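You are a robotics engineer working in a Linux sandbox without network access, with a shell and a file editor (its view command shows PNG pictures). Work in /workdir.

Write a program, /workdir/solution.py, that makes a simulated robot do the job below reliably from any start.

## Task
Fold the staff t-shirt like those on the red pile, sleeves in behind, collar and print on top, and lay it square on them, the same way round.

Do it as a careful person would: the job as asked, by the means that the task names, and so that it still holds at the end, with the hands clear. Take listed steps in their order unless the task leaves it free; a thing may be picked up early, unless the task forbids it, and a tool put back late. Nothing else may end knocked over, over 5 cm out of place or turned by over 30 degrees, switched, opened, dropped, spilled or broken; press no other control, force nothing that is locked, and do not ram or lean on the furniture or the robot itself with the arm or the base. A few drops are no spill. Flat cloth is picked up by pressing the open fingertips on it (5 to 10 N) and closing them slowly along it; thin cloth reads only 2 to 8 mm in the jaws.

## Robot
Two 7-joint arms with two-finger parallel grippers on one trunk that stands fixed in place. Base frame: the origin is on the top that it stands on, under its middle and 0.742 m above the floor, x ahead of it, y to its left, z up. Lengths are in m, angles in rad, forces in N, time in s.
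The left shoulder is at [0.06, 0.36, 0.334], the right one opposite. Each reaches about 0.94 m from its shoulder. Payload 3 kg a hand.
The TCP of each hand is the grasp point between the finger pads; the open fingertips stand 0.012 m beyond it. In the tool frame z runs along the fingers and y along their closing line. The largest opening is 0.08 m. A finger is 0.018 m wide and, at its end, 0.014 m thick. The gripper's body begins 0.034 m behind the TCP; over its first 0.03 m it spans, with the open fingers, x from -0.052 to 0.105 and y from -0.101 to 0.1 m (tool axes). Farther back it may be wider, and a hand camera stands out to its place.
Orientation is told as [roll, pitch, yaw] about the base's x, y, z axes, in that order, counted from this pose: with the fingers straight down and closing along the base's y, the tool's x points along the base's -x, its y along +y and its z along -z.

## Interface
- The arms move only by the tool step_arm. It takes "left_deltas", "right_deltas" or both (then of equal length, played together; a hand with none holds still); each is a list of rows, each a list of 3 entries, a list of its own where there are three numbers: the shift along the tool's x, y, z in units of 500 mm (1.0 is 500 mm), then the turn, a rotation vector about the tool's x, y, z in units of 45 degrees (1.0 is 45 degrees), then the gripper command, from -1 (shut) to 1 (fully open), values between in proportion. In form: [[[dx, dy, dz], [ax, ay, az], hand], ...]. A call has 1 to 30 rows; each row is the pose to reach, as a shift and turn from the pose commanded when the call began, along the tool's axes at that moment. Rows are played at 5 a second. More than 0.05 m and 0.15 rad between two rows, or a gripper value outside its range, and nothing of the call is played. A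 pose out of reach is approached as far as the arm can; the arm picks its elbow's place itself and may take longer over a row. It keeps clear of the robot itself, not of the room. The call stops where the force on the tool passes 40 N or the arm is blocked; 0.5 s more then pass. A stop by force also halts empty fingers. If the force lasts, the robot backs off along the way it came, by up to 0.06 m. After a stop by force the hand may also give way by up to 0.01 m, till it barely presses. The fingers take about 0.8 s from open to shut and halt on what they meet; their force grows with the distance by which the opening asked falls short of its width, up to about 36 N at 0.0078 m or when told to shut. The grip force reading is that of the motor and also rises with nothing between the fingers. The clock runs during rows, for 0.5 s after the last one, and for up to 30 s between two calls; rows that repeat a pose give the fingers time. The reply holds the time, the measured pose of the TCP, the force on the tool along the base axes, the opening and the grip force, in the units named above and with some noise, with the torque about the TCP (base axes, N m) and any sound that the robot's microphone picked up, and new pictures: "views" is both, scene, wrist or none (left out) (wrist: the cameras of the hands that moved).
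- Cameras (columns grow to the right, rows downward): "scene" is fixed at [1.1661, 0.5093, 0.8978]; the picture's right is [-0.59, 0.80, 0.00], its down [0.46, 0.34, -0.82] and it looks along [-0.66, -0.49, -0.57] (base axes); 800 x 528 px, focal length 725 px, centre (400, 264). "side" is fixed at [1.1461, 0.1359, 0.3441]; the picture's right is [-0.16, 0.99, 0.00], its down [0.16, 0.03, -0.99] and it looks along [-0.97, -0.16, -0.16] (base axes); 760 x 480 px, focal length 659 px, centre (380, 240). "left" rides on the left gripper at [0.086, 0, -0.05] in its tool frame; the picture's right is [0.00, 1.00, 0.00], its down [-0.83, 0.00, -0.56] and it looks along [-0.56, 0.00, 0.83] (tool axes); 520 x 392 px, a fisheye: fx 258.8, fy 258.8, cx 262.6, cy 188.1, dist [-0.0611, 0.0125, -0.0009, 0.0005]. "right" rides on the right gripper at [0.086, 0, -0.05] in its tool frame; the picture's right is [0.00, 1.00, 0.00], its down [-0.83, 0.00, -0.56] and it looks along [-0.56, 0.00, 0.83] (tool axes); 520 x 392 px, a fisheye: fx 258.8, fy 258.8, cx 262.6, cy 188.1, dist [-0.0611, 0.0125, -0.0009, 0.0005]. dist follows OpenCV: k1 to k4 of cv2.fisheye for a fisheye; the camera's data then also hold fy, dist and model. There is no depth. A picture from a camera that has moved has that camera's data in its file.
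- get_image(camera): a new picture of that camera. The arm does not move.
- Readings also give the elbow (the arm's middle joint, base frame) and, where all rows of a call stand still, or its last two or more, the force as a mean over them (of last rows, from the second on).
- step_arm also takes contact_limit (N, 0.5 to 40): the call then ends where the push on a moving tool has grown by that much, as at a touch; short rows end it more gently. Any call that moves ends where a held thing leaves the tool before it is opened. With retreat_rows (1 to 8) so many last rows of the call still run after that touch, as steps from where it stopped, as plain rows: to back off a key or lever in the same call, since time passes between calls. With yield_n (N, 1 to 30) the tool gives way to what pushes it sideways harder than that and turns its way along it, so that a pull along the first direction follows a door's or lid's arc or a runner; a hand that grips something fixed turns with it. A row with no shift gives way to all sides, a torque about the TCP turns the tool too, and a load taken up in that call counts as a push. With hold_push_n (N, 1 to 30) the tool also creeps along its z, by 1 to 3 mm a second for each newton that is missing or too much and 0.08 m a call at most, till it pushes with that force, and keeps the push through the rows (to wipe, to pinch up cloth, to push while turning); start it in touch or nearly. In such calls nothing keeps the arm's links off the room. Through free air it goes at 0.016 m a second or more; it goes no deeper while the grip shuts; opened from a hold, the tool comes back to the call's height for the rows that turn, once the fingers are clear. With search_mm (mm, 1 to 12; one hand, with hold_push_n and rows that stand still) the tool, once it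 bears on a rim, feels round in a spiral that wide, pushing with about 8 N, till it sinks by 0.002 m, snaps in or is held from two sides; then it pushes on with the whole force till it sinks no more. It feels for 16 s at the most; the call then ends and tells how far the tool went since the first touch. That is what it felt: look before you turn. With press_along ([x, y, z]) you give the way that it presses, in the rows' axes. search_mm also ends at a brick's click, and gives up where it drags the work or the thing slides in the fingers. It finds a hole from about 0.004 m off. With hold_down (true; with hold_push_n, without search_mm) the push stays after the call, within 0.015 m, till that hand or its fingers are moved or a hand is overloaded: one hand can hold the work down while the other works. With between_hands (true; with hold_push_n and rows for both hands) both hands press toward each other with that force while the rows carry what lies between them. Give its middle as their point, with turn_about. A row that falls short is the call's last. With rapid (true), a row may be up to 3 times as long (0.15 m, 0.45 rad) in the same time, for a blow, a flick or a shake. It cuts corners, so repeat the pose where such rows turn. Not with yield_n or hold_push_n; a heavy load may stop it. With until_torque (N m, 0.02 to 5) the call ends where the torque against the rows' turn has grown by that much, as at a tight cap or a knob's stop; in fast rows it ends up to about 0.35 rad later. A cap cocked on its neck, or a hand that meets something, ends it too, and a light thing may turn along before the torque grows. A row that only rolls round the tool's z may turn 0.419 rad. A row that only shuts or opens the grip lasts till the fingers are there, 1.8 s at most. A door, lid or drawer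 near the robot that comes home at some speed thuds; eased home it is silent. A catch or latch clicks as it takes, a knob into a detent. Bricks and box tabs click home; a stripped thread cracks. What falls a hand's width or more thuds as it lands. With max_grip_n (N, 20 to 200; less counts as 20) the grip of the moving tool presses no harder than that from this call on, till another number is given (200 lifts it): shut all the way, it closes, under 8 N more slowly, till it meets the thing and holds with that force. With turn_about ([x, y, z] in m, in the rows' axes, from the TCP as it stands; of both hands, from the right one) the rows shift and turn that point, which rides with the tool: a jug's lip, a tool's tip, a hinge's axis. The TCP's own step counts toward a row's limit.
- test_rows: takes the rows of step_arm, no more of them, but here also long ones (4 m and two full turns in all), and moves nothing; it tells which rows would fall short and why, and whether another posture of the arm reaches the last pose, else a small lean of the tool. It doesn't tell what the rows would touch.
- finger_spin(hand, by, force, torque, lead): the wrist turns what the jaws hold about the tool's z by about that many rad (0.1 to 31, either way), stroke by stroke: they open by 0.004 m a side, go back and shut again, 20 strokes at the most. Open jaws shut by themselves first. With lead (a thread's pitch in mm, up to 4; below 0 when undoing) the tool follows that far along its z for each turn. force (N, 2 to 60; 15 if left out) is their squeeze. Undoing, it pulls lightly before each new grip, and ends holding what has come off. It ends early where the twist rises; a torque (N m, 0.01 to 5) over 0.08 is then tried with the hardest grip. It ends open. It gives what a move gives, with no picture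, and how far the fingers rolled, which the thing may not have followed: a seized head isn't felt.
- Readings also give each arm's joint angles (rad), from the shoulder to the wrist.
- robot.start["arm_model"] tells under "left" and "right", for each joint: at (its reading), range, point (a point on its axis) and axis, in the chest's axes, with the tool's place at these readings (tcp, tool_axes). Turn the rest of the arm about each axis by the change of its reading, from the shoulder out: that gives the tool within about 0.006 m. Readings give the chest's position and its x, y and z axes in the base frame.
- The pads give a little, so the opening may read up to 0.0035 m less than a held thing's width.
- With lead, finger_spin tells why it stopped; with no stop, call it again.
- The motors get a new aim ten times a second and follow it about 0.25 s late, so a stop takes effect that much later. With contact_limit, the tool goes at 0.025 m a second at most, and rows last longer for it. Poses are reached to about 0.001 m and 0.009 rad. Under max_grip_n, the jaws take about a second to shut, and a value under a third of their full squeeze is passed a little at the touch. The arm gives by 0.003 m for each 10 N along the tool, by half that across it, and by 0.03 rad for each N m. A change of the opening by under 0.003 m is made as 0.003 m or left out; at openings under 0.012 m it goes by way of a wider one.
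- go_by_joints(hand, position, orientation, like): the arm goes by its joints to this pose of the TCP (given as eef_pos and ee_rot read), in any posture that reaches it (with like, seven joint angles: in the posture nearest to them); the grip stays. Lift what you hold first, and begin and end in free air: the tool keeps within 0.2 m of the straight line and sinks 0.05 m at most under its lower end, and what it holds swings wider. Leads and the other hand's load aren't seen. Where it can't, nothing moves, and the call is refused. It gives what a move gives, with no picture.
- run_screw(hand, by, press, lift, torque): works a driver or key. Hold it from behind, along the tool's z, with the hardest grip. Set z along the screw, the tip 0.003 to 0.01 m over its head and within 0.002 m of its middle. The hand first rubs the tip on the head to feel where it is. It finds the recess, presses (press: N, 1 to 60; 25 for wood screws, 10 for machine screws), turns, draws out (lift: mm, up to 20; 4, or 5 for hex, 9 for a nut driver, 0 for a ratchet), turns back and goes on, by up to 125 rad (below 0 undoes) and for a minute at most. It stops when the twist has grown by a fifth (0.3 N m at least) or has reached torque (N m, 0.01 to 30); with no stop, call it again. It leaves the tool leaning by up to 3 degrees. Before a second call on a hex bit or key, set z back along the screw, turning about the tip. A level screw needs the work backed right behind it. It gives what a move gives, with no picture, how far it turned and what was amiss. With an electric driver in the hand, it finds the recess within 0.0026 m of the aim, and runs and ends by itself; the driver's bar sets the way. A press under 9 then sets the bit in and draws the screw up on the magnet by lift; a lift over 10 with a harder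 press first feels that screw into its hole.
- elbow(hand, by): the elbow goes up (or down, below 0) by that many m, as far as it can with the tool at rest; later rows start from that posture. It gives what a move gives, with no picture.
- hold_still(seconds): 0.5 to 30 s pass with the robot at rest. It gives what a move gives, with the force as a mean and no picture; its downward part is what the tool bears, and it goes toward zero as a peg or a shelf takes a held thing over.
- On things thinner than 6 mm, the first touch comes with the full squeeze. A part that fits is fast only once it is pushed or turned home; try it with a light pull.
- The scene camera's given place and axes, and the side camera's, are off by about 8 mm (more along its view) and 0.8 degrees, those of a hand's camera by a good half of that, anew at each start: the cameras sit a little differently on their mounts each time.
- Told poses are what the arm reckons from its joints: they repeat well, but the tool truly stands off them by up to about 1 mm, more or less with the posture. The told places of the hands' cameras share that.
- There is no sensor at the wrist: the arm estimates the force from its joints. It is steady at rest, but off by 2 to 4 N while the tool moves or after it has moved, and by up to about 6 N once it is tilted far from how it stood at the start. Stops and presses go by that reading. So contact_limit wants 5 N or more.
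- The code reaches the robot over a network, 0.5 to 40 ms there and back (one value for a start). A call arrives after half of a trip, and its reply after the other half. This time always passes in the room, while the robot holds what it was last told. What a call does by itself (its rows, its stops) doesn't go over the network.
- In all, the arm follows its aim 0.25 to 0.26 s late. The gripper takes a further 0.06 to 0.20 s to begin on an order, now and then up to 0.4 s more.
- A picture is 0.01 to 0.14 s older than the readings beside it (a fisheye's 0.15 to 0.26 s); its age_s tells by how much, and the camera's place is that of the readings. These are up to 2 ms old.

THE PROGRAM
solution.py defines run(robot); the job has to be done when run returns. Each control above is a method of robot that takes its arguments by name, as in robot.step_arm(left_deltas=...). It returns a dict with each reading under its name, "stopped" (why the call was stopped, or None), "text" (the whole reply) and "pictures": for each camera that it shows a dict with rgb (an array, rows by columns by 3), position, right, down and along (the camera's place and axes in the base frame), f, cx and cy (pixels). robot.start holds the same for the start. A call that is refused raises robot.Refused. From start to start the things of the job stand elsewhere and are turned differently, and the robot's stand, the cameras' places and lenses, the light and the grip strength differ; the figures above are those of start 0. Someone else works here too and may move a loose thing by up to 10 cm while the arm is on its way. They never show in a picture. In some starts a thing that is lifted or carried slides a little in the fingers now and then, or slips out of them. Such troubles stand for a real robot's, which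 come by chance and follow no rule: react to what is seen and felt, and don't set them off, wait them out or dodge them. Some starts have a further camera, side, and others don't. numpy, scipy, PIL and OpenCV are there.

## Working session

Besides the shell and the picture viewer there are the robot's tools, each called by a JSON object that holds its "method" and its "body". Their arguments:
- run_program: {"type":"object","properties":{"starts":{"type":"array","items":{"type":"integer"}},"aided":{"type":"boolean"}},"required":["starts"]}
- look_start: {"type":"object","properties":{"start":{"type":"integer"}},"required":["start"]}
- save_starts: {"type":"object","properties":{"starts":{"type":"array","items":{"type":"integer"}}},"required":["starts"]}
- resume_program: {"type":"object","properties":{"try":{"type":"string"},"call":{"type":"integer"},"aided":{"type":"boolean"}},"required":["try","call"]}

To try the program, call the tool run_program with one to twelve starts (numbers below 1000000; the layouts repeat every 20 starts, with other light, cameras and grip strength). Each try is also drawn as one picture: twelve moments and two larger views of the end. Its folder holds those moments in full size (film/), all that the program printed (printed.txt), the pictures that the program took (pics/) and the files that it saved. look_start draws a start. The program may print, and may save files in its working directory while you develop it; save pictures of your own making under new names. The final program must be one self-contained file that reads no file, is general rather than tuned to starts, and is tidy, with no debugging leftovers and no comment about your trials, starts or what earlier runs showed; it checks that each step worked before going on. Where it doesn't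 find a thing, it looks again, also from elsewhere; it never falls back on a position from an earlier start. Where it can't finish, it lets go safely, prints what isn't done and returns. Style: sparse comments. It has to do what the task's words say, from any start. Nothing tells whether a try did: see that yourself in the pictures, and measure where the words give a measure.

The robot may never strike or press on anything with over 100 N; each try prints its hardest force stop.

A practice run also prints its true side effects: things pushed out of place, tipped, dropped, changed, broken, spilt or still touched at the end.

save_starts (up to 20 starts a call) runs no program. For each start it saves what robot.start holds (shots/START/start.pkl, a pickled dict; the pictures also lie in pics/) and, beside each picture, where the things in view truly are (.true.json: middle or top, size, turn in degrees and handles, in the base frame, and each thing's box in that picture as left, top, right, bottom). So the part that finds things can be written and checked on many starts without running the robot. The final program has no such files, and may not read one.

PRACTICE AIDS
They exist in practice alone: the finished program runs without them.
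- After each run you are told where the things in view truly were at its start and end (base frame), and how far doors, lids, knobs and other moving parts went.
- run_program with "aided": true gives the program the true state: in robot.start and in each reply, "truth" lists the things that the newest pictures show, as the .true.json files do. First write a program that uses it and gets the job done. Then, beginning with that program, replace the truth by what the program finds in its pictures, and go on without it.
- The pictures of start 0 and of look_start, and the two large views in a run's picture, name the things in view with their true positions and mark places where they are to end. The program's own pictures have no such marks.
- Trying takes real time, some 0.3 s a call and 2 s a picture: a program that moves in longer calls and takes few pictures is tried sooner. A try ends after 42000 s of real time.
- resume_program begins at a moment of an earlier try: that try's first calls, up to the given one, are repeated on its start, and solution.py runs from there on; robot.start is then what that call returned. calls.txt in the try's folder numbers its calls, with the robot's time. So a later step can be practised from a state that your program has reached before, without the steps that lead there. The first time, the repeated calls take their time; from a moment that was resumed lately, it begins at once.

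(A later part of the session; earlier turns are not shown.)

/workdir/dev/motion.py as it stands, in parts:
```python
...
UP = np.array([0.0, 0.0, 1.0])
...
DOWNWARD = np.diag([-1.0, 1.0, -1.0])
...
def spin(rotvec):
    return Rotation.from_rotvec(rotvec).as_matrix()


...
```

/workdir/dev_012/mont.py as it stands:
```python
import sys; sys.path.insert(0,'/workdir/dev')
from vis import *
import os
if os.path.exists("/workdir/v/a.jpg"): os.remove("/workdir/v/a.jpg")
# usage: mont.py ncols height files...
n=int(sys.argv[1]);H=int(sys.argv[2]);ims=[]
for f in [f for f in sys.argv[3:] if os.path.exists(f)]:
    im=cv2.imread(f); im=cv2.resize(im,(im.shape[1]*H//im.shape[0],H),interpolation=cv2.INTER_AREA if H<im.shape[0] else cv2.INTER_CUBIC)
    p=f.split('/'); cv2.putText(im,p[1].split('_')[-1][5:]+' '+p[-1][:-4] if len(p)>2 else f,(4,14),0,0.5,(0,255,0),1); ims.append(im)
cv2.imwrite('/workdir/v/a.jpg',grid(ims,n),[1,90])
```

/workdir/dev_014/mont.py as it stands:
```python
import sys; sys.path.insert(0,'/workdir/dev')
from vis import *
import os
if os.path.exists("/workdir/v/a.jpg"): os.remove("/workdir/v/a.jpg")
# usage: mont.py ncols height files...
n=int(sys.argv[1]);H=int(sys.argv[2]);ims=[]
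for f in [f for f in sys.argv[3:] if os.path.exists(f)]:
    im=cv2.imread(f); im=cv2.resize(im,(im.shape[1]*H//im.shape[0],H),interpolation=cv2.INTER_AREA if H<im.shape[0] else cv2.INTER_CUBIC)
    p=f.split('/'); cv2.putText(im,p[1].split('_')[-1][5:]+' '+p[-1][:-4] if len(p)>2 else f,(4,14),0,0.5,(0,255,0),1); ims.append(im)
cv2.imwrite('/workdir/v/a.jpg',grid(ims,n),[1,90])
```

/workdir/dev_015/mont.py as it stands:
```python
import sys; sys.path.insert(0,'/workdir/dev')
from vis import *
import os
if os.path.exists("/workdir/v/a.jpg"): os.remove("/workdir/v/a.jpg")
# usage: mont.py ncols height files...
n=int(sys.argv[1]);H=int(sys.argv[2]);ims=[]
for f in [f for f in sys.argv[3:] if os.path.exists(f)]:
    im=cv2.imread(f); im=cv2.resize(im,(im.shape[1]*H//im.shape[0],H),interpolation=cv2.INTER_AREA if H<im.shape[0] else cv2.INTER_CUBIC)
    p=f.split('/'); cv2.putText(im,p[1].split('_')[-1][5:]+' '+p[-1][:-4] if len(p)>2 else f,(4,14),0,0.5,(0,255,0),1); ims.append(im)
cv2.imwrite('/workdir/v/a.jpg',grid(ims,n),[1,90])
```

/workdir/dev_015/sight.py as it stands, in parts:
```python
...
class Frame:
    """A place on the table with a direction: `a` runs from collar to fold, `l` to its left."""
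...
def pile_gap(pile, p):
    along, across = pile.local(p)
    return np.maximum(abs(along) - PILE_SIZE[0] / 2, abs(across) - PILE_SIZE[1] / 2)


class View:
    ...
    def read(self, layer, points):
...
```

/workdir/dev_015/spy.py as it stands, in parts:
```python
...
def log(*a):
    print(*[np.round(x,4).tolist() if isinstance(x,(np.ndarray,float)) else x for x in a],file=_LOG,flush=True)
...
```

View /workdir/v/a.jpg

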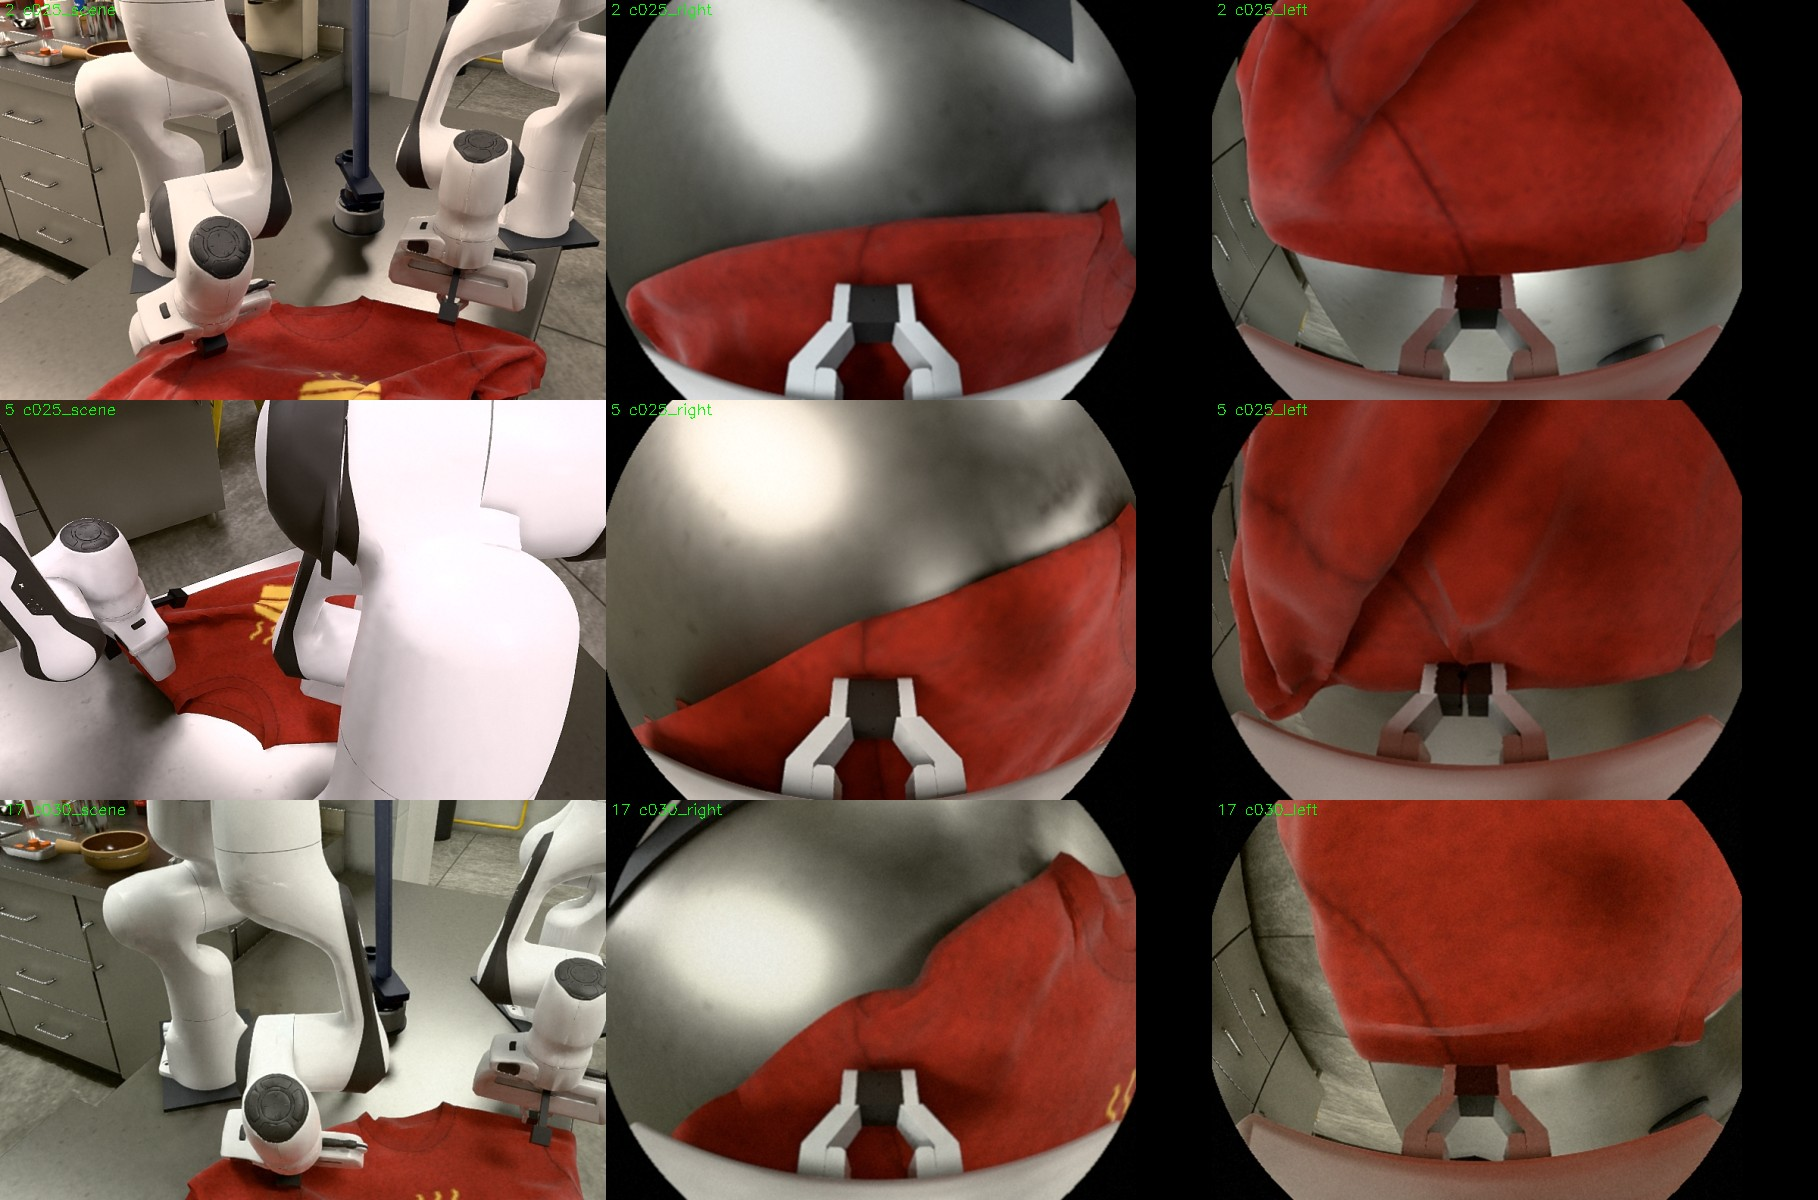

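```bash
cd /workdir && cat dev/st.py dev/tr.py dev/hem.py dev/pin.py; for s in 2 5 17 4 16; do grep -h '^trim\|^spread\|^neck\|^pinch' runs/016_start$s/log.txt | cut -c1-400; done
```

```text
# st.py run fnregex starts: hands and truth keypoints (cm) in the halving frame, or the pile's for lay_on_pile
import sys,re,ast,json,numpy as np
run=sys.argv[1]
def loc(p,o,a):
    d=np.array(p[:2])-o[:2]; return '('+','.join('%.1f'%(100*x) for x in [d@[np.cos(a),np.sin(a)],d@[-np.sin(a),np.cos(a)],p[2]])+')'
for s in sys.argv[3:]:
    L=open(f'runs/{run}_start{s}/log.txt').read().split('\n'); o=None; cur=None; print('==',s,*[l for l in L if re.match(r'\d+ \{',l)]); tag=''
    P=[t for t in json.load(open(f'shots/{int(s)%20}/pics/000_scene.true.json'))['things'] if t['name'].startswith('folded')][0]
    for l in L:
        m=re.match(r'halve (\[.*?\]) (\S+)',l)
        if m: o=np.array(eval(m[1])); a=np.radians(float(m[2]))
        if l.startswith('test'): tag=l[5:]
        if l.startswith('# '): cur=l
        if l.startswith('   truth') and cur and o is not None and re.search(sys.argv[2],cur.split()[2]):
            t=ast.literal_eval(l[9:]); f=(np.array(P['centre']),np.radians(P['yaw']-90)) if 'lay_on' in cur else (o,a)
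            print(cur.split()[1],tag,*[h+loc(eval(p),*f) for h,p in re.findall(r'([lr])(\[.*?\]) w',cur)],*[n+loc(c,*f) for n,c in zip(('H0','H1','S2','S3','N'),t['own_corners']+[t['neck']])]); tag=''
# tr.py run fnpattern starts...: truth keypoints after the matching calls
import sys,re,ast,numpy as np
def cm(p): return '('+','.join(str(int(round(x*100))) for x in p)+')'
for s in sys.argv[3:]:
    print('==',s); cur=None
    for l in open(f'runs/{sys.argv[1]}_start{s}/log.txt'):
        m=re.match(r'# (\d+) (\S+)',l)
        if m: cur=l if re.search(sys.argv[2],m[2]) else None
        elif cur and l.startswith('   truth'):
            t=ast.literal_eval(l[9:]); hs=' '.join(h+cm(ast.literal_eval(p))+f'w{float(w)*1000:.0f}' for h,p,w in re.findall(r'([lr])(\[.*?\]) w([\d.]+)',cur))
            print(cur.split()[1],hs,*[n+cm(c) for n,c in zip(('H0','H1','S2','S3'),t['own_corners'])],'N'+cm(t['neck']))
# hem.py run [starts]: truth keypoints in the halving frame (cm), and in the pile frame at the end
import sys,re,ast,glob,json,numpy as np
run=sys.argv[1]
starts=sys.argv[2:] or sorted((d.split('start')[1] for d in glob.glob(f'runs/{run}_start*')),key=int)
def loc(p,o,a,z=False):
    d=np.array(p[:2])-o[:2]; v=[d@[np.cos(a),np.sin(a)],d@[-np.sin(a),np.cos(a)]]+([p[2]] if z else [])
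    return '('+','.join('%.0f'%(100*x) for x in v)+')'
def show(t,o,a,z=False): return ' '.join(n+loc(c,o,a,z) for n,c in zip(('H0','H1','S2','S3','N'),t['own_corners']+[t['neck']]))
for s in starts:
    L=open(f'runs/{run}_start{s}/log.txt').read().split('\n'); o=None; rows=[]; cur=''; last=None
    for l in L:
        m=re.match(r'halve (\[.*?\]) (\S+)',l)
        if m: o=np.array(eval(m[1])); a=np.radians(float(m[2])); rows=[]
        if l.startswith('# '): cur=l
        if l.startswith('   truth'):
            last=ast.literal_eval(l[9:])
            if o is not None and 'halve' in cur.split()[2]: rows.append((cur,last))
    if not rows: continue
    print('==',s,*[l for l in L if re.match(r'\d+ \{',l)])
    hang=[r for r in rows if r[1]['neck'][2]>.5]
    if hang: print('  hang',show(hang[-1][1],o,a,1),'hand',[loc(eval(p),o,a,1) for p in re.findall(r'[lr](\[.*?\]) w',hang[-1][0])])
    print('  half',show(rows[-1][1],o,a),*[l[:6]+l[l.rindex('] ',0,l.rindex('[')):] for l in L if l.startswith('crease')][-1:])
    if 'lay_on_pile' in '\n'.join(L):
        P=[t for t in json.load(open(f'shots/{int(s)%20}/pics/000_scene.true.json'))['things'] if t['name'].startswith('folded')][0]
        o=np.array(P['centre']); a=np.radians(P['yaw']-90)
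        print('  end ',show(last,o,a),'corners',*[loc(c,o,a) for c in last['corners']],'top',last['top_z'],'open',last['lies_open'])
# pin.py runs...: each pinch's height over the table, force, width, and whether the hem came along
import sys,re,ast,glob,json,numpy as np
for run in sys.argv[1:]:
  for d in sorted(glob.glob(f'runs/{run}_start*')):
    s=int(d.split('start')[1]); L=open(d+'/log.txt').read().split('\n')
    z0=[t for t in json.load(open(f'shots/{s%20}/pics/000_scene.true.json'))['things'] if t['name'].startswith('folded')][0]['foot_top_z'][0]-.02
    calls=[]
    for i,l in enumerate(L):
        if l.startswith('# ') and L[i+1].startswith('   state'):
            F=[eval(x) for x in re.findall(r'\], (\[.*?\])\)',L[i+1])]
            t=ast.literal_eval(L[i+2][9:]) if L[i+2].startswith('   truth') else None
            calls.append((l.split()[2],{h:(eval(p),float(w)) for h,p,w in re.findall(r'([lr])(\[.*?\]) w([\d.]+)',l)},dict(zip('lr',F)),t,'stopped in' in l))
    out=[]
    for i,(fn,H,F,t,st) in enumerate(calls):
        if re.search('(crease|shoulders)/pinch',fn) and len(H)==2 and max(w for p,w in H.values())<.02:
            o=fn[5:9]
            for h in 'rl':
                j=max(k for k in range(i) if calls[k][4] and h in calls[k][1])
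                o+=f' {h}: z{1000*(calls[j][1][h][0][2]-z0-.012):.0f}>{1000*(H[h][0][2]-z0-.012):.0f} F{calls[j-1][2][h][2]:.1f}>{calls[j][2][h][2]:.1f}>{F[h][2]:.1f} w{1000*H[h][1]:.1f}'
            if 'crease' in fn:
                up=[c[3] for c in calls[i+1:i+4] if c[3]]
                if up: o+=' H1 %s'%('CAUGHT' if up[0]['own_corners'][1][2]>up[0]['neck'][2]-.02 or up[0]['own_corners'][0][2]>up[0]['neck'][2]-.02 else 'lost')
            out.append(o)
    if out: print(run,s,' | '.join(out))
trim {'left': array([0.00311826, 0.00036478, 0.0001953 ]), 'right': array([ 2.04591970e-03, -2.05212654e-04, -2.63461223e-05])} (array([ 0.5475, -0.2676, -0.005 ]), np.float64(61.4), np.float64(1.0)) (array([ 0.5473, -0.2679, -0.005 ]), np.float64(61.4), np.float64(1.0))
pinch {'left': ([0.186, -0.051, -0.005], 0.34, 0.0, 0.0, 0.0)}
spread [0.29, -0.1, 0.0027] 10.0 0.735 [0.3945, -0.4257] [0.329, -0.2286]
neck [0.2484, -0.1326, 0.0027] -4.4632 [-0.0467, -0.0476]
pinch {'right': ([0.294, -0.334, 0.003], 0.43, -0.12, 0.52, 0.01), 'left': ([0.333, 0.055, 0.003], 2.59, 0.0, 0.0, 0.0)}
trim {'left': array([0.00701322, 0.01259285, 0.00970179]), 'right': array([0.00480289, 0.0043855 , 0.00053187])} (array([ 0.5652, -0.3505, -0.005 ]), np.float64(41.7), np.float64(1.0)) (array([ 0.5654, -0.3496, -0.005 ]), np.float64(41.6), np.float64(1.0))
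pinch {'left': ([0.294, -0.096, -0.005], 0.26, 0.0, 0.0, 0.0)}
spread [0.31, -0.1, -0.0057] 15.0 0.6936 [0.3945, -0.4257] [0.3571, -0.3131]
neck [0.2978, -0.096, -0.0057] -3.1511 [-0.0232, -0.0058]
pinch {'right': ([0.345, -0.296, -0.006], 0.32, -0.35, 0.32, 0.0), 'left': ([0.373, 0.095, -0.006], 2.61, 0.0, 0.0, 0.0)}
trim {'left': array([0.00211358, 0.00595934, 0.00395511]), 'right': array([-0.00302498,  0.00632005,  0.00079046])} (array([ 0.5192, -0.3412, -0.005 ]), np.float64(41.1), np.float64(0.9423076923076923)) (array([ 0.5188, -0.3416, -0.005 ]), np.float64(40.8), np.float64(0.9615384615384616))
pinch {'left': ([0.426, 0.012, -0.005], -2.81, 0.0, 0.0, 0.0)}
spread [0.29, -0.06, -0.0072] 15.0 0.7069 [0.3945, -0.4257] [0.3384, -0.2568]
neck [0.269, -0.0513, -0.0072] -0.4033 [-0.0322, -0.0017]
pinch {'right': ([0.306, -0.255, -0.007], 0.12, -0.47, 0.52, 0.0), 'left': ([0.345, 0.13, -0.007], 2.54, 0.0, -0.08, 0.0)}
trim {'left': array([ 0.0002174 , -0.0019162 , -0.00113284]), 'right': array([-0.00154425,  0.00611607,  0.00072036])} (array([ 0.5073, -0.3228, -0.005 ]), np.float64(54.8), np.float64(0.9615384615384616)) (array([ 0.5066, -0.3241, -0.005 ]), np.float64(54.6), np.float64(0.9615384615384616))
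pinch {'left': ([0.443, -0.037, -0.005], -2.92, -0.18, 0.0, 0.0)}
spread [0.28, -0.05, -0.0037] 15.0 0.7006 [0.3945, -0.4257] [0.3401, -0.3184]
neck [0.2655, -0.0421, -0.0037] 2.367 [-0.0257, -0.002]
pinch {'right': ([0.3, -0.25, -0.004], 0.2, -0.23, 0.4, 0.01), 'left': ([0.339, 0.138, -0.004], 2.49, 0.0, -0.12, 0.0)}
pinch {'right': ([0.242, -0.095, -0.004], 0.53, 0.0, 0.12, 0.01), 'left': ([0.432, 0.017, -0.004], 3.67, 0.0, -0.28, 0.0)}
trim {'left': array([-0.00027923,  0.00100872,  0.00047877]), 'right': array([-0.00377783,  0.00492415,  0.00057524])} (array([ 0.5589, -0.223 , -0.005 ]), np.float64(66.7), np.float64(0.9615384615384616)) (array([ 0.5593, -0.2221, -0.005 ]), np.float64(66.6), np.float64(0.9615384615384616))
pinch {'left': ([0.188, -0.008, -0.005], 0.58, -0.37, 0.0, 0.0)}
spread [0.29, -0.1, -0.0031] 10.0 0.7184 [0.3945, -0.4257] [0.3061, -0.2047]
neck [0.2728, -0.0951, -0.0031] -3.2027 [-0.0285, -0.0067]
pinch {'right': ([0.292, -0.304, -0.003], 0.25, 0.0, 0.52, 0.01), 'left': ([0.363, 0.082, -0.003], 2.49, 0.0, 0.0, 0.0)}
```

```bash
cd /workdir && cat > dev/gap.py <<'E'
# gap.py run starts: pile gaps of the right shoulder pinch's fingers and palm
import sys,re,numpy as np
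src=''.join(open(f'dev/{f}.py').read() for f in ('motion','sight','plan')); exec(src)
for s in sys.argv[2:]:
    T=open(f'runs/{sys.argv[1]}_start{s}/log.txt').read()
    m=re.search(r'\(array\((\[.*?\])\), np.float64\((.*?)\)',T); pile=Frame(eval(m[1]),np.radians(float(m[2])))
    for l in re.findall(r"^pinch (\{.*)",T,re.M):
        for h,(p,yaw,tw,tilt,st) in eval(l).items():
            turn=spin((yaw+tw)*UP)@DOWNWARD@spin([0,tilt,0]); p=np.array(p)
            f=[p+turn@[0,y,0] for y in(-.04,.04)]; palm=p+.016*UP+(turn@np.array([[x,y,-.034] for x,y in((-.052,0),(.105,0),(0,.1),(0,-.1),(.03,.1),(.03,-.1),(-.03,.1),(-.03,-.1))]).T).T
            if pile_gap(pile,p)<.15: print(s,h,'gap %.3f'%pile_gap(pile,p),'tw',tw,'tilt',tilt,'fingers',np.round(pile_gap(pile,np.array(f)),3),'palm',[(round(float(g),2),round(float(z-p[2]),3)) for g,z in zip(pile_gap(pile,palm),palm[:,2]) if g<.02])
E
python3 dev/gap.py 016 2 5 17 4 16 3 19 15; python3 dev/gap.py 015 $(ls runs | grep 015_start | sed 's/.*start//')
```

```text
2 right gap 0.056 tw -0.12 tilt 0.52 fingers [0.035 0.085] palm [(0.01, 0.02)]
5 right gap 0.052 tw -0.35 tilt 0.32 fingers [0.023 0.081] palm [(0.01, 0.032), (0.02, 0.048), (-0.0, 0.039)]
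17 right gap 0.070 tw -0.47 tilt 0.52 fingers [0.051 0.089] palm [(0.02, 0.02), (0.01, 0.046), (-0.0, 0.031)]
4 left gap 0.082 tw -0.18 tilt 0.0 fingers [0.107 0.058] palm [(-0.0, 0.05)]
4 right gap 0.076 tw -0.23 tilt 0.4 fingers [0.054 0.098] palm [(0.01, 0.047), (-0.01, 0.036)]
4 left gap 0.122 tw 0.0 tilt -0.28 fingers [0.159 0.086] palm []
16 right gap 0.078 tw 0.0 tilt 0.52 fingers [0.054 0.103] palm []
15 right gap 0.126 tw 0.0 tilt 0.0 fingers [0.098 0.154] palm []
15 left gap 0.105 tw 0.0 tilt -0.28 fingers [0.144 0.077] palm []
0 left gap 0.123 tw 0.0 tilt 0.0 fingers [0.155 0.09 ] palm []
0 right gap 0.109 tw 0.0 tilt -0.08 fingers [0.07  0.147] palm [(0.01, 0.05), (0.0, 0.047), (0.02, 0.052)]
10 right gap 0.073 tw 0.0 tilt 0.52 fingers [0.039 0.107] palm [(0.02, 0.031)]
11 left gap 0.072 tw 0.55 tilt -0.04 fingers [0.112 0.032] palm [(0.01, 0.05), (-0.02, 0.051)]
15 right gap 0.142 tw 0.0 tilt 0.0 fingers [0.11  0.173] palm []
15 left gap 0.148 tw 0.0 tilt -0.28 fingers [0.188 0.109] palm []
17 right gap 0.053 tw -0.58 tilt 0.2 fingers [0.032 0.074] palm [(0.0, 0.039), (0.0, 0.049), (0.02, 0.055), (-0.02, 0.043)]
18 right gap 0.083 tw -0.23 tilt 0.32 fingers [0.055 0.111] palm [(0.01, 0.048), (-0.01, 0.039)]
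2 right gap 0.094 tw 0.0 tilt 0.48 fingers [0.068 0.12 ] palm [(0.01, 0.032)]
4 left gap 0.082 tw -0.18 tilt 0.0 fingers [0.106 0.057] palm [(-0.0, 0.05)]
4 right gap 0.094 tw 0.12 tilt 0.32 fingers [0.063 0.125] palm [(0.01, 0.048), (-0.01, 0.039)]
4 left gap 0.142 tw 0.0 tilt -0.24 fingers [0.179 0.105] palm []
7 left gap 0.092 tw 0.0 tilt 0.0 fingers [0.122 0.062] palm [(0.02, 0.05), (0.01, 0.05)]
7 right gap 0.102 tw 0.0 tilt 0.2 fingers [0.074 0.129] palm [(0.01, 0.043)]
```

```bash
cd /workdir && for r in 015 016; do for d in runs/${r}_start*; do echo "$d $(grep -h '^spread' $d/log.txt | cut -c7-) | $(grep -h '^neck' $d/log.txt| cut -c5-)"; done; done; python3 dev/tr.py 016 'spread|look/photo' 8 9 13 3 15 19 | grep -v '^[1-7] '
```

```text
runs/015_start0  [0.3, 0.29, -0.004] -15.0 0.6913 [0.3945, -0.4257] [0.3758, -0.3694] |  [0.3104, 0.3026, -0.004] -26.0296 [-0.0091, 0.0074]
runs/015_start1  [0.31, 0.31, -0.0066] -15.0 0.6965 [0.3945, -0.4257] [0.3945, -0.4257] |  [0.3173, 0.3106, -0.0066] -32.7468 [-0.005, -0.0044]
runs/015_start10  [0.29, -0.1, -0.0049] 10.0 0.7078 [0.3945, -0.4257] [0.3384, -0.2568] |  [0.2527, -0.0963, -0.0049] -14.0574 [-0.0481, -0.0111]
runs/015_start11  [0.3, 0.29, -0.0053] -15.0 0.7057 [0.3945, -0.4257] [0.3852, -0.3975] |  [0.3009, 0.3031, -0.0053] -24.4509 [-0.0172, 0.0024]
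runs/015_start13  [0.3, 0.34, -0.0085] -5.0 0.6991 [0.3945, -0.4257] [0.3197, -0.2005] | 
runs/015_start15  [0.3, 0.29, -0.0073] -15.0 0.6916 [0.3945, -0.4257] [0.3758, -0.3694] |  [0.2836, 0.2956, -0.0073] -36.7351 [-0.0274, -0.0134]
runs/015_start17  [0.29, -0.06, -0.0086] 15.0 0.7063 [0.3945, -0.4257] [0.3384, -0.2568] |  [0.2656, -0.0565, -0.0086] -4.773 [-0.0353, -0.0071]
runs/015_start18  [0.31, -0.03, -0.0083] 5.0 0.6973 [0.3945, -0.4257] [0.3477, -0.2849] |  [0.2891, -0.0159, -0.0083] -19.1145 [-0.0344, -0.0003]
runs/015_start2  [0.29, -0.1, -0.0033] 10.0 0.7037 [0.3945, -0.4257] [0.329, -0.2286] |  [0.2619, -0.0945, -0.0033] -12.7094 [-0.0393, -0.0078]
runs/015_start3  [0.3, 0.29, -0.0067] -15.0 0.691 [0.3945, -0.4257] [0.3945, -0.4257] |  [0.2957, 0.2901, -0.0067] -32.9197 [-0.0143, -0.0112]
runs/015_start4  [0.28, -0.05, -0.0042] 15.0 0.7013 [0.3945, -0.4257] [0.3477, -0.2849] |  [0.2662, -0.039, -0.0042] 1.7917 [-0.0252, 0.0011]
runs/015_start7  [0.31, -0.1, -0.0022] 15.0 0.705 [0.3945, -0.4257] [0.3477, -0.2849] |  [0.302, -0.0928, -0.0022] -6.1348 [-0.0192, -0.0023]
runs/016_start12  | 
runs/016_start13  [0.3, 0.34, -0.0062] -5.0 0.701 [0.3945, -0.4257] [0.286, -0.4224] | 
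runs/016_start15  [0.3, 0.29, -0.0056] -15.0 0.703 [0.3945, -0.4257] [0.3758, -0.3694] |  [0.3094, 0.2955, -0.0056] -28.2927 [-0.0059, 0.0009]
runs/016_start16  [0.29, -0.1, -0.0031] 10.0 0.7184 [0.3945, -0.4257] [0.3061, -0.2047] |  [0.2728, -0.0951, -0.0031] -3.2027 [-0.0285, -0.0067]
runs/016_start17  [0.29, -0.06, -0.0072] 15.0 0.7069 [0.3945, -0.4257] [0.3384, -0.2568] |  [0.269, -0.0513, -0.0072] -0.4033 [-0.0322, -0.0017]
runs/016_start19  [0.35, 0.34, 0.001] -15.0 0.7047 [0.3945, -0.4257] [0.3656, -0.4037] |  [0.3414, 0.3401, 0.001] -35.644 [-0.0179, -0.0137]
runs/016_start2  [0.29, -0.1, 0.0027] 10.0 0.735 [0.3945, -0.4257] [0.329, -0.2286] |  [0.2484, -0.1326, 0.0027] -4.4632 [-0.0467, -0.0476]
runs/016_start3  [0.3, 0.29, -0.0035] -15.0 0.7003 [0.3945, -0.4257] [0.3852, -0.3975] |  [0.305, 0.2928, -0.0035] -33.5881 [-0.0082, -0.0038]
runs/016_start4  [0.28, -0.05, -0.0037] 15.0 0.7006 [0.3945, -0.4257] [0.3401, -0.3184] |  [0.2655, -0.0421, -0.0037] 2.367 [-0.0257, -0.002]
runs/016_start5  [0.31, -0.1, -0.0057] 15.0 0.6936 [0.3945, -0.4257] [0.3571, -0.3131] |  [0.2978, -0.096, -0.0057] -3.1511 [-0.0232, -0.0058]
runs/016_start8  [0.31, 0.34, -0.0013] -5.0 0.6975 [0.3945, -0.4257] [0.286, -0.4224] | 
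runs/016_start9  [0.34, 0.34, -0.0028] -15.0 0.7005 [0.3945, -0.4257] [0.286, -0.4224] | 
== 8
16 l(24,55,31)w3 r(18,-9,66)w3 H0(18,-12,64) H1(16,0,25) S2(24,54,28) S3(14,-9,18) N(18,26,11)
17 l(50,57,4)w3 r(44,-7,39)w3 H0(44,-10,38) H1(44,4,-1) S2(50,57,1) S3(29,-2,-1) N(28,31,-1)
18 r(56,-11,9)w3 H0(55,-14,8) H1(46,4,-1) S2(50,57,1) S3(35,-3,-1) N(30,30,-1)
19 r(56,-11,9)w79 H0(47,86,-65) H1(49,66,-48) S2(50,58,1) S3(51,61,-60) N(55,62,-25)
20 r(32,22,40)w79 H0(48,59,-72) H1(55,54,-49) S2(50,58,1) S3(55,52,-60) N(59,60,-25)
== 9
15 l(30,56,31)w5 r(14,-6,66)w3 H0(13,-9,63) H1(14,6,20) S2(32,57,30) S3(9,-3,18) N(22,31,12)
16 l(30,56,31)w5 H0(13,-9,63) H1(17,5,20) S2(32,57,30) S3(14,-2,16) N(24,30,12)
17 l(57,54,4)w5 r(40,-8,39)w3 H0(39,-11,36) H1(38,6,0) S2(58,55,3) S3(26,1,0) N(35,35,0)
18 r(51,-14,9)w3 H0(50,-17,6) H1(40,5,0) S2(58,55,3) S3(29,0,0) N(35,35,0)
19 r(51,-14,9)w80 H0(59,4,-48) H1(60,4,0) S2(58,55,3) S3(54,-5,0) N(43,28,0)
20 r(34,21,39)w80 H0(67,47,-66) H1(70,48,-44) S2(58,55,3) S3(62,42,-54) N(64,36,-16)
== 13
15 l(23,55,30)w4 r(17,-9,66)w3 H0(17,-13,63) H1(16,2,24) S2(23,55,28) S3(13,-8,17) N(19,28,12)
16 l(23,55,30)w4 H0(17,-13,63) H1(17,1,24) S2(23,55,28) S3(16,-8,16) N(21,28,12)
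17 l(49,57,3)w4 r(44,-6,38)w3 H0(44,-10,36) H1(39,6,0) S2(49,58,1) S3(21,2,3) N(33,33,-1)
18 r(55,-10,8)w3 H0(55,-14,6) H1(42,7,0) S2(49,58,1) S3(26,1,3) N(33,33,-1)
19 r(55,-11,8)w80 H0(57,-4,-36) H1(54,9,0) S2(49,58,1) S3(42,1,4) N(35,32,-1)
20 r(32,22,39)w80 H0(49,55,-70) H1(51,51,-47) S2(49,58,1) S3(55,45,-58) N(62,50,-22)
== 3
15 l(26,51,30)w5 r(10,-12,66)w3 H0(10,-15,64) H1(10,-1,25) S2(27,52,30) S3(6,-9,17) N(18,25,12)
16 l(26,51,30)w5 H0(10,-15,64) H1(12,-2,25) S2(27,52,30) S3(10,-7,16) N(20,25,12)
17 l(53,49,3)w5 r(36,-13,39)w3 H0(36,-17,37) H1(37,-2,0) S2(54,50,3) S3(22,-5,0) N(30,29,0)
18 r(57,-19,9)w3 H0(57,-23,7) H1(39,-2,0) S2(54,50,3) S3(25,-5,0) N(30,29,0)
19 r(57,-19,9)w80 H0(59,-25,0) H1(39,-2,0) S2(54,50,3) S3(25,-5,0) N(30,29,0)
20 r(32,21,38)w80 H0(59,-25,0) H1(39,-2,0) S2(54,50,3) S3(25,-5,0) N(30,29,0)
33 l(36,69,36)w80 r(40,4,36)w80 H0(33,-31,4) H1(16,7,1) S2(25,13,0) S3(47,-18,4) N(23,-9,2)
47 l(36,69,36)w80 r(42,-25,41)w80 H0(32,-21,4) H1(24,-14,4) S2(34,-32,5) S3(36,-25,4) N(24,-26,4)
== 15
15 l(26,51,30)w4 r(10,-12,65)w4 H0(9,-15,65) H1(17,-3,23) S2(27,51,28) S3(12,-11,14) N(22,25,11)
16 l(53,49,3)w4 r(36,-13,38)w4 H0(36,-17,38) H1(31,1,2) S2(53,50,1) S3(14,-3,-1) N(32,28,-1)
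17 r(57,-16,8)w4 H0(56,-20,8) H1(33,2,3) S2(53,50,1) S3(18,-4,0) N(33,28,-1)
18 r(57,-16,8)w80 H0(60,-26,-1) H1(33,2,3) S2(53,50,1) S3(18,-4,0) N(33,28,-1)
19 r(32,21,38)w80 H0(60,-26,-1) H1(33,2,3) S2(53,50,1) S3(18,-4,0) N(33,28,-1)
34 l(43,3,37)w80 r(36,-69,36)w80 H0(33,-26,3) H1(22,15,-1) S2(31,24,-1) S3(42,-15,4) N(27,1,2)
49 l(36,69,36)w80 r(38,-10,41)w80 H0(26,-13,3) H1(18,-7,3) S2(35,-15,4) S3(31,-12,3) N(22,-19,4)
== 19
15 l(31,56,31)w4 r(15,-6,66)w3 H0(14,-9,62) H1(15,4,24) S2(32,57,30) S3(10,-4,17) N(23,30,12)
16 l(31,56,31)w4 H0(14,-9,62) H1(17,4,24) S2(32,57,30) S3(14,-2,16) N(24,30,12)
17 l(58,54,4)w4 r(41,-8,39)w3 H0(40,-11,36) H1(40,3,1) S2(59,56,3) S3(22,3,1) N(34,34,0)
18 r(60,-14,9)w3 H0(59,-17,5) H1(42,4,0) S2(59,56,3) S3(27,2,1) N(35,34,0)
19 r(60,-14,9)w80 H0(60,-18,0) H1(42,4,0) S2(59,56,3) S3(27,2,1) N(35,34,0)
20 r(35,21,40)w80 H0(60,-18,0) H1(42,4,0) S2(59,56,3) S3(27,2,1) N(35,34,0)
34 l(50,16,37)w80 r(36,-69,36)w80 H0(32,-7,4) H1(33,33,1) S2(44,38,0) S3(43,-4,4) N(31,17,1)
55 l(36,69,36)w80 r(41,-12,42)w80 H0(56,-5,3) H1(50,-23,7) S2(34,-11,5) S3(35,-12,4) N(23,-16,4)
```

```bash
cd /workdir && cat dev/pick.py; python3 dev/pick.py 016 'look/photo' 5 scene 8 9 13 3 15 19
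```

```text
# pick.py run fnpattern index cam starts... -> prints picture files of the index-th call whose fn matches and has pictures
import sys,re,os,glob
def pick(run,pat,idx,cam,s):
    d=f'runs/{run}_start{s}'; c=[]
    for l in open(d+'/log.txt'):
        m=re.match(r'# (\d+) (\S+)',l)
        if m and re.search(pat,m[2]):
            fs=[f for k in(['left','right'] if cam=='hand' else [cam]) for f in glob.glob(f'{d}/c{int(m[1]):03d}_{k}.png')]
            if fs: c.append(fs[0])
    return c if idx=='all' else c[int(idx):][:1] if -len(c)<=int(idx) else []
if __name__=='__main__':
    print(*[f for s in sys.argv[5:] for i in sys.argv[3].split(',') for f in pick(*sys.argv[1:3],i,sys.argv[4],s)])
def truths(d):
    import ast
    T={};n=0
    for l in open(d+'/log.txt'):
        if l.startswith('# '): n=int(l.split()[1])
        elif l.startswith('   truth'): T[n]=ast.literal_eval(l[9:])
    return T
def at(f):
    T=truths(os.path.dirname(f)); n=int(os.path.basename(f)[1:4]); return T[max(k for k in T if k<=n)]
runs/016_start8/c020_scene.png runs/016_start9/c020_scene.png runs/016_start13/c020_scene.png runs/016_start3/c020_scene.png runs/016_start15/c019_scene.png runs/016_start19/c020_scene.png
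```

View /workdir/v/a.jpg

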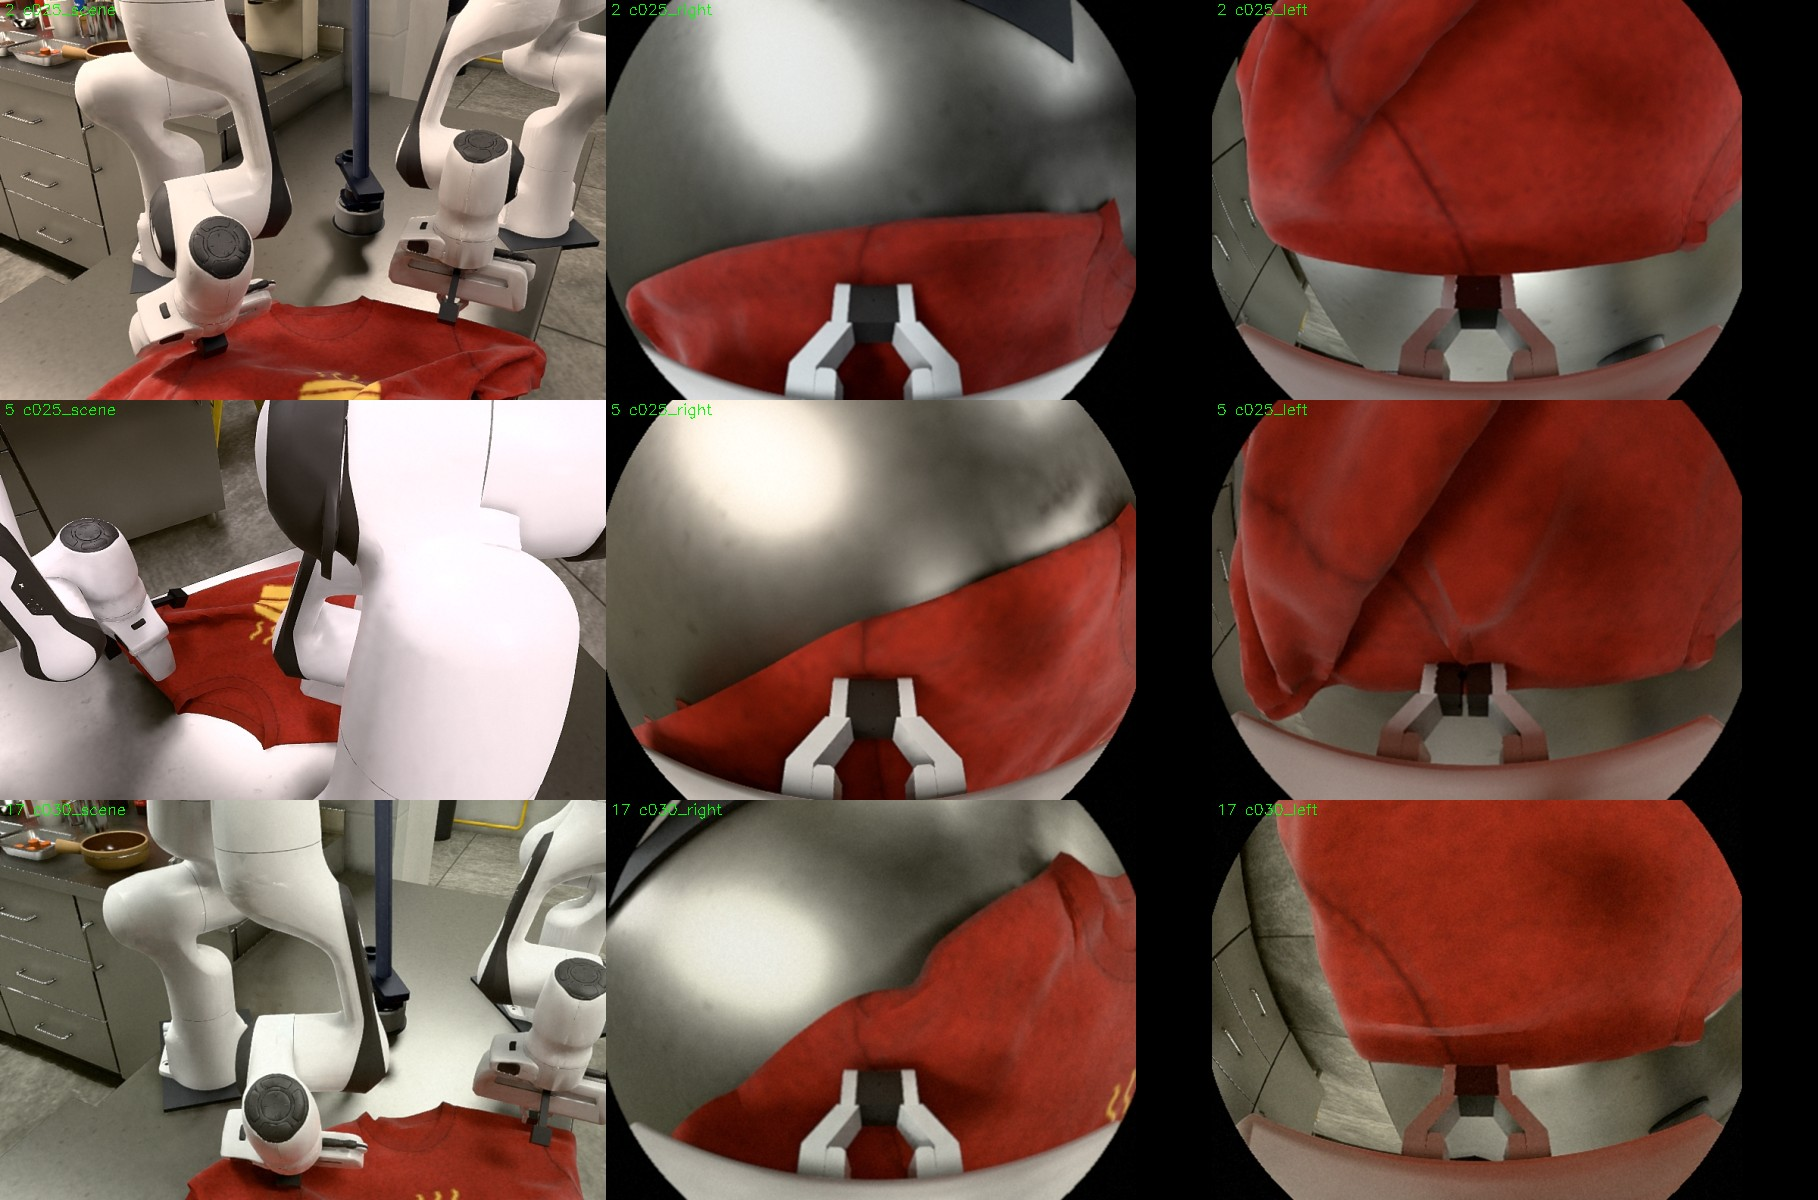

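```bash
cd /workdir && python3 dev/mont.py 3 400 $(python3 dev/pick.py 016 'spread' 0 scene 8 9 13 3 15 19) $(python3 dev/pick.py 016 'look/photo' 5 hand 3 15 19)
```

```text
(no output)
```

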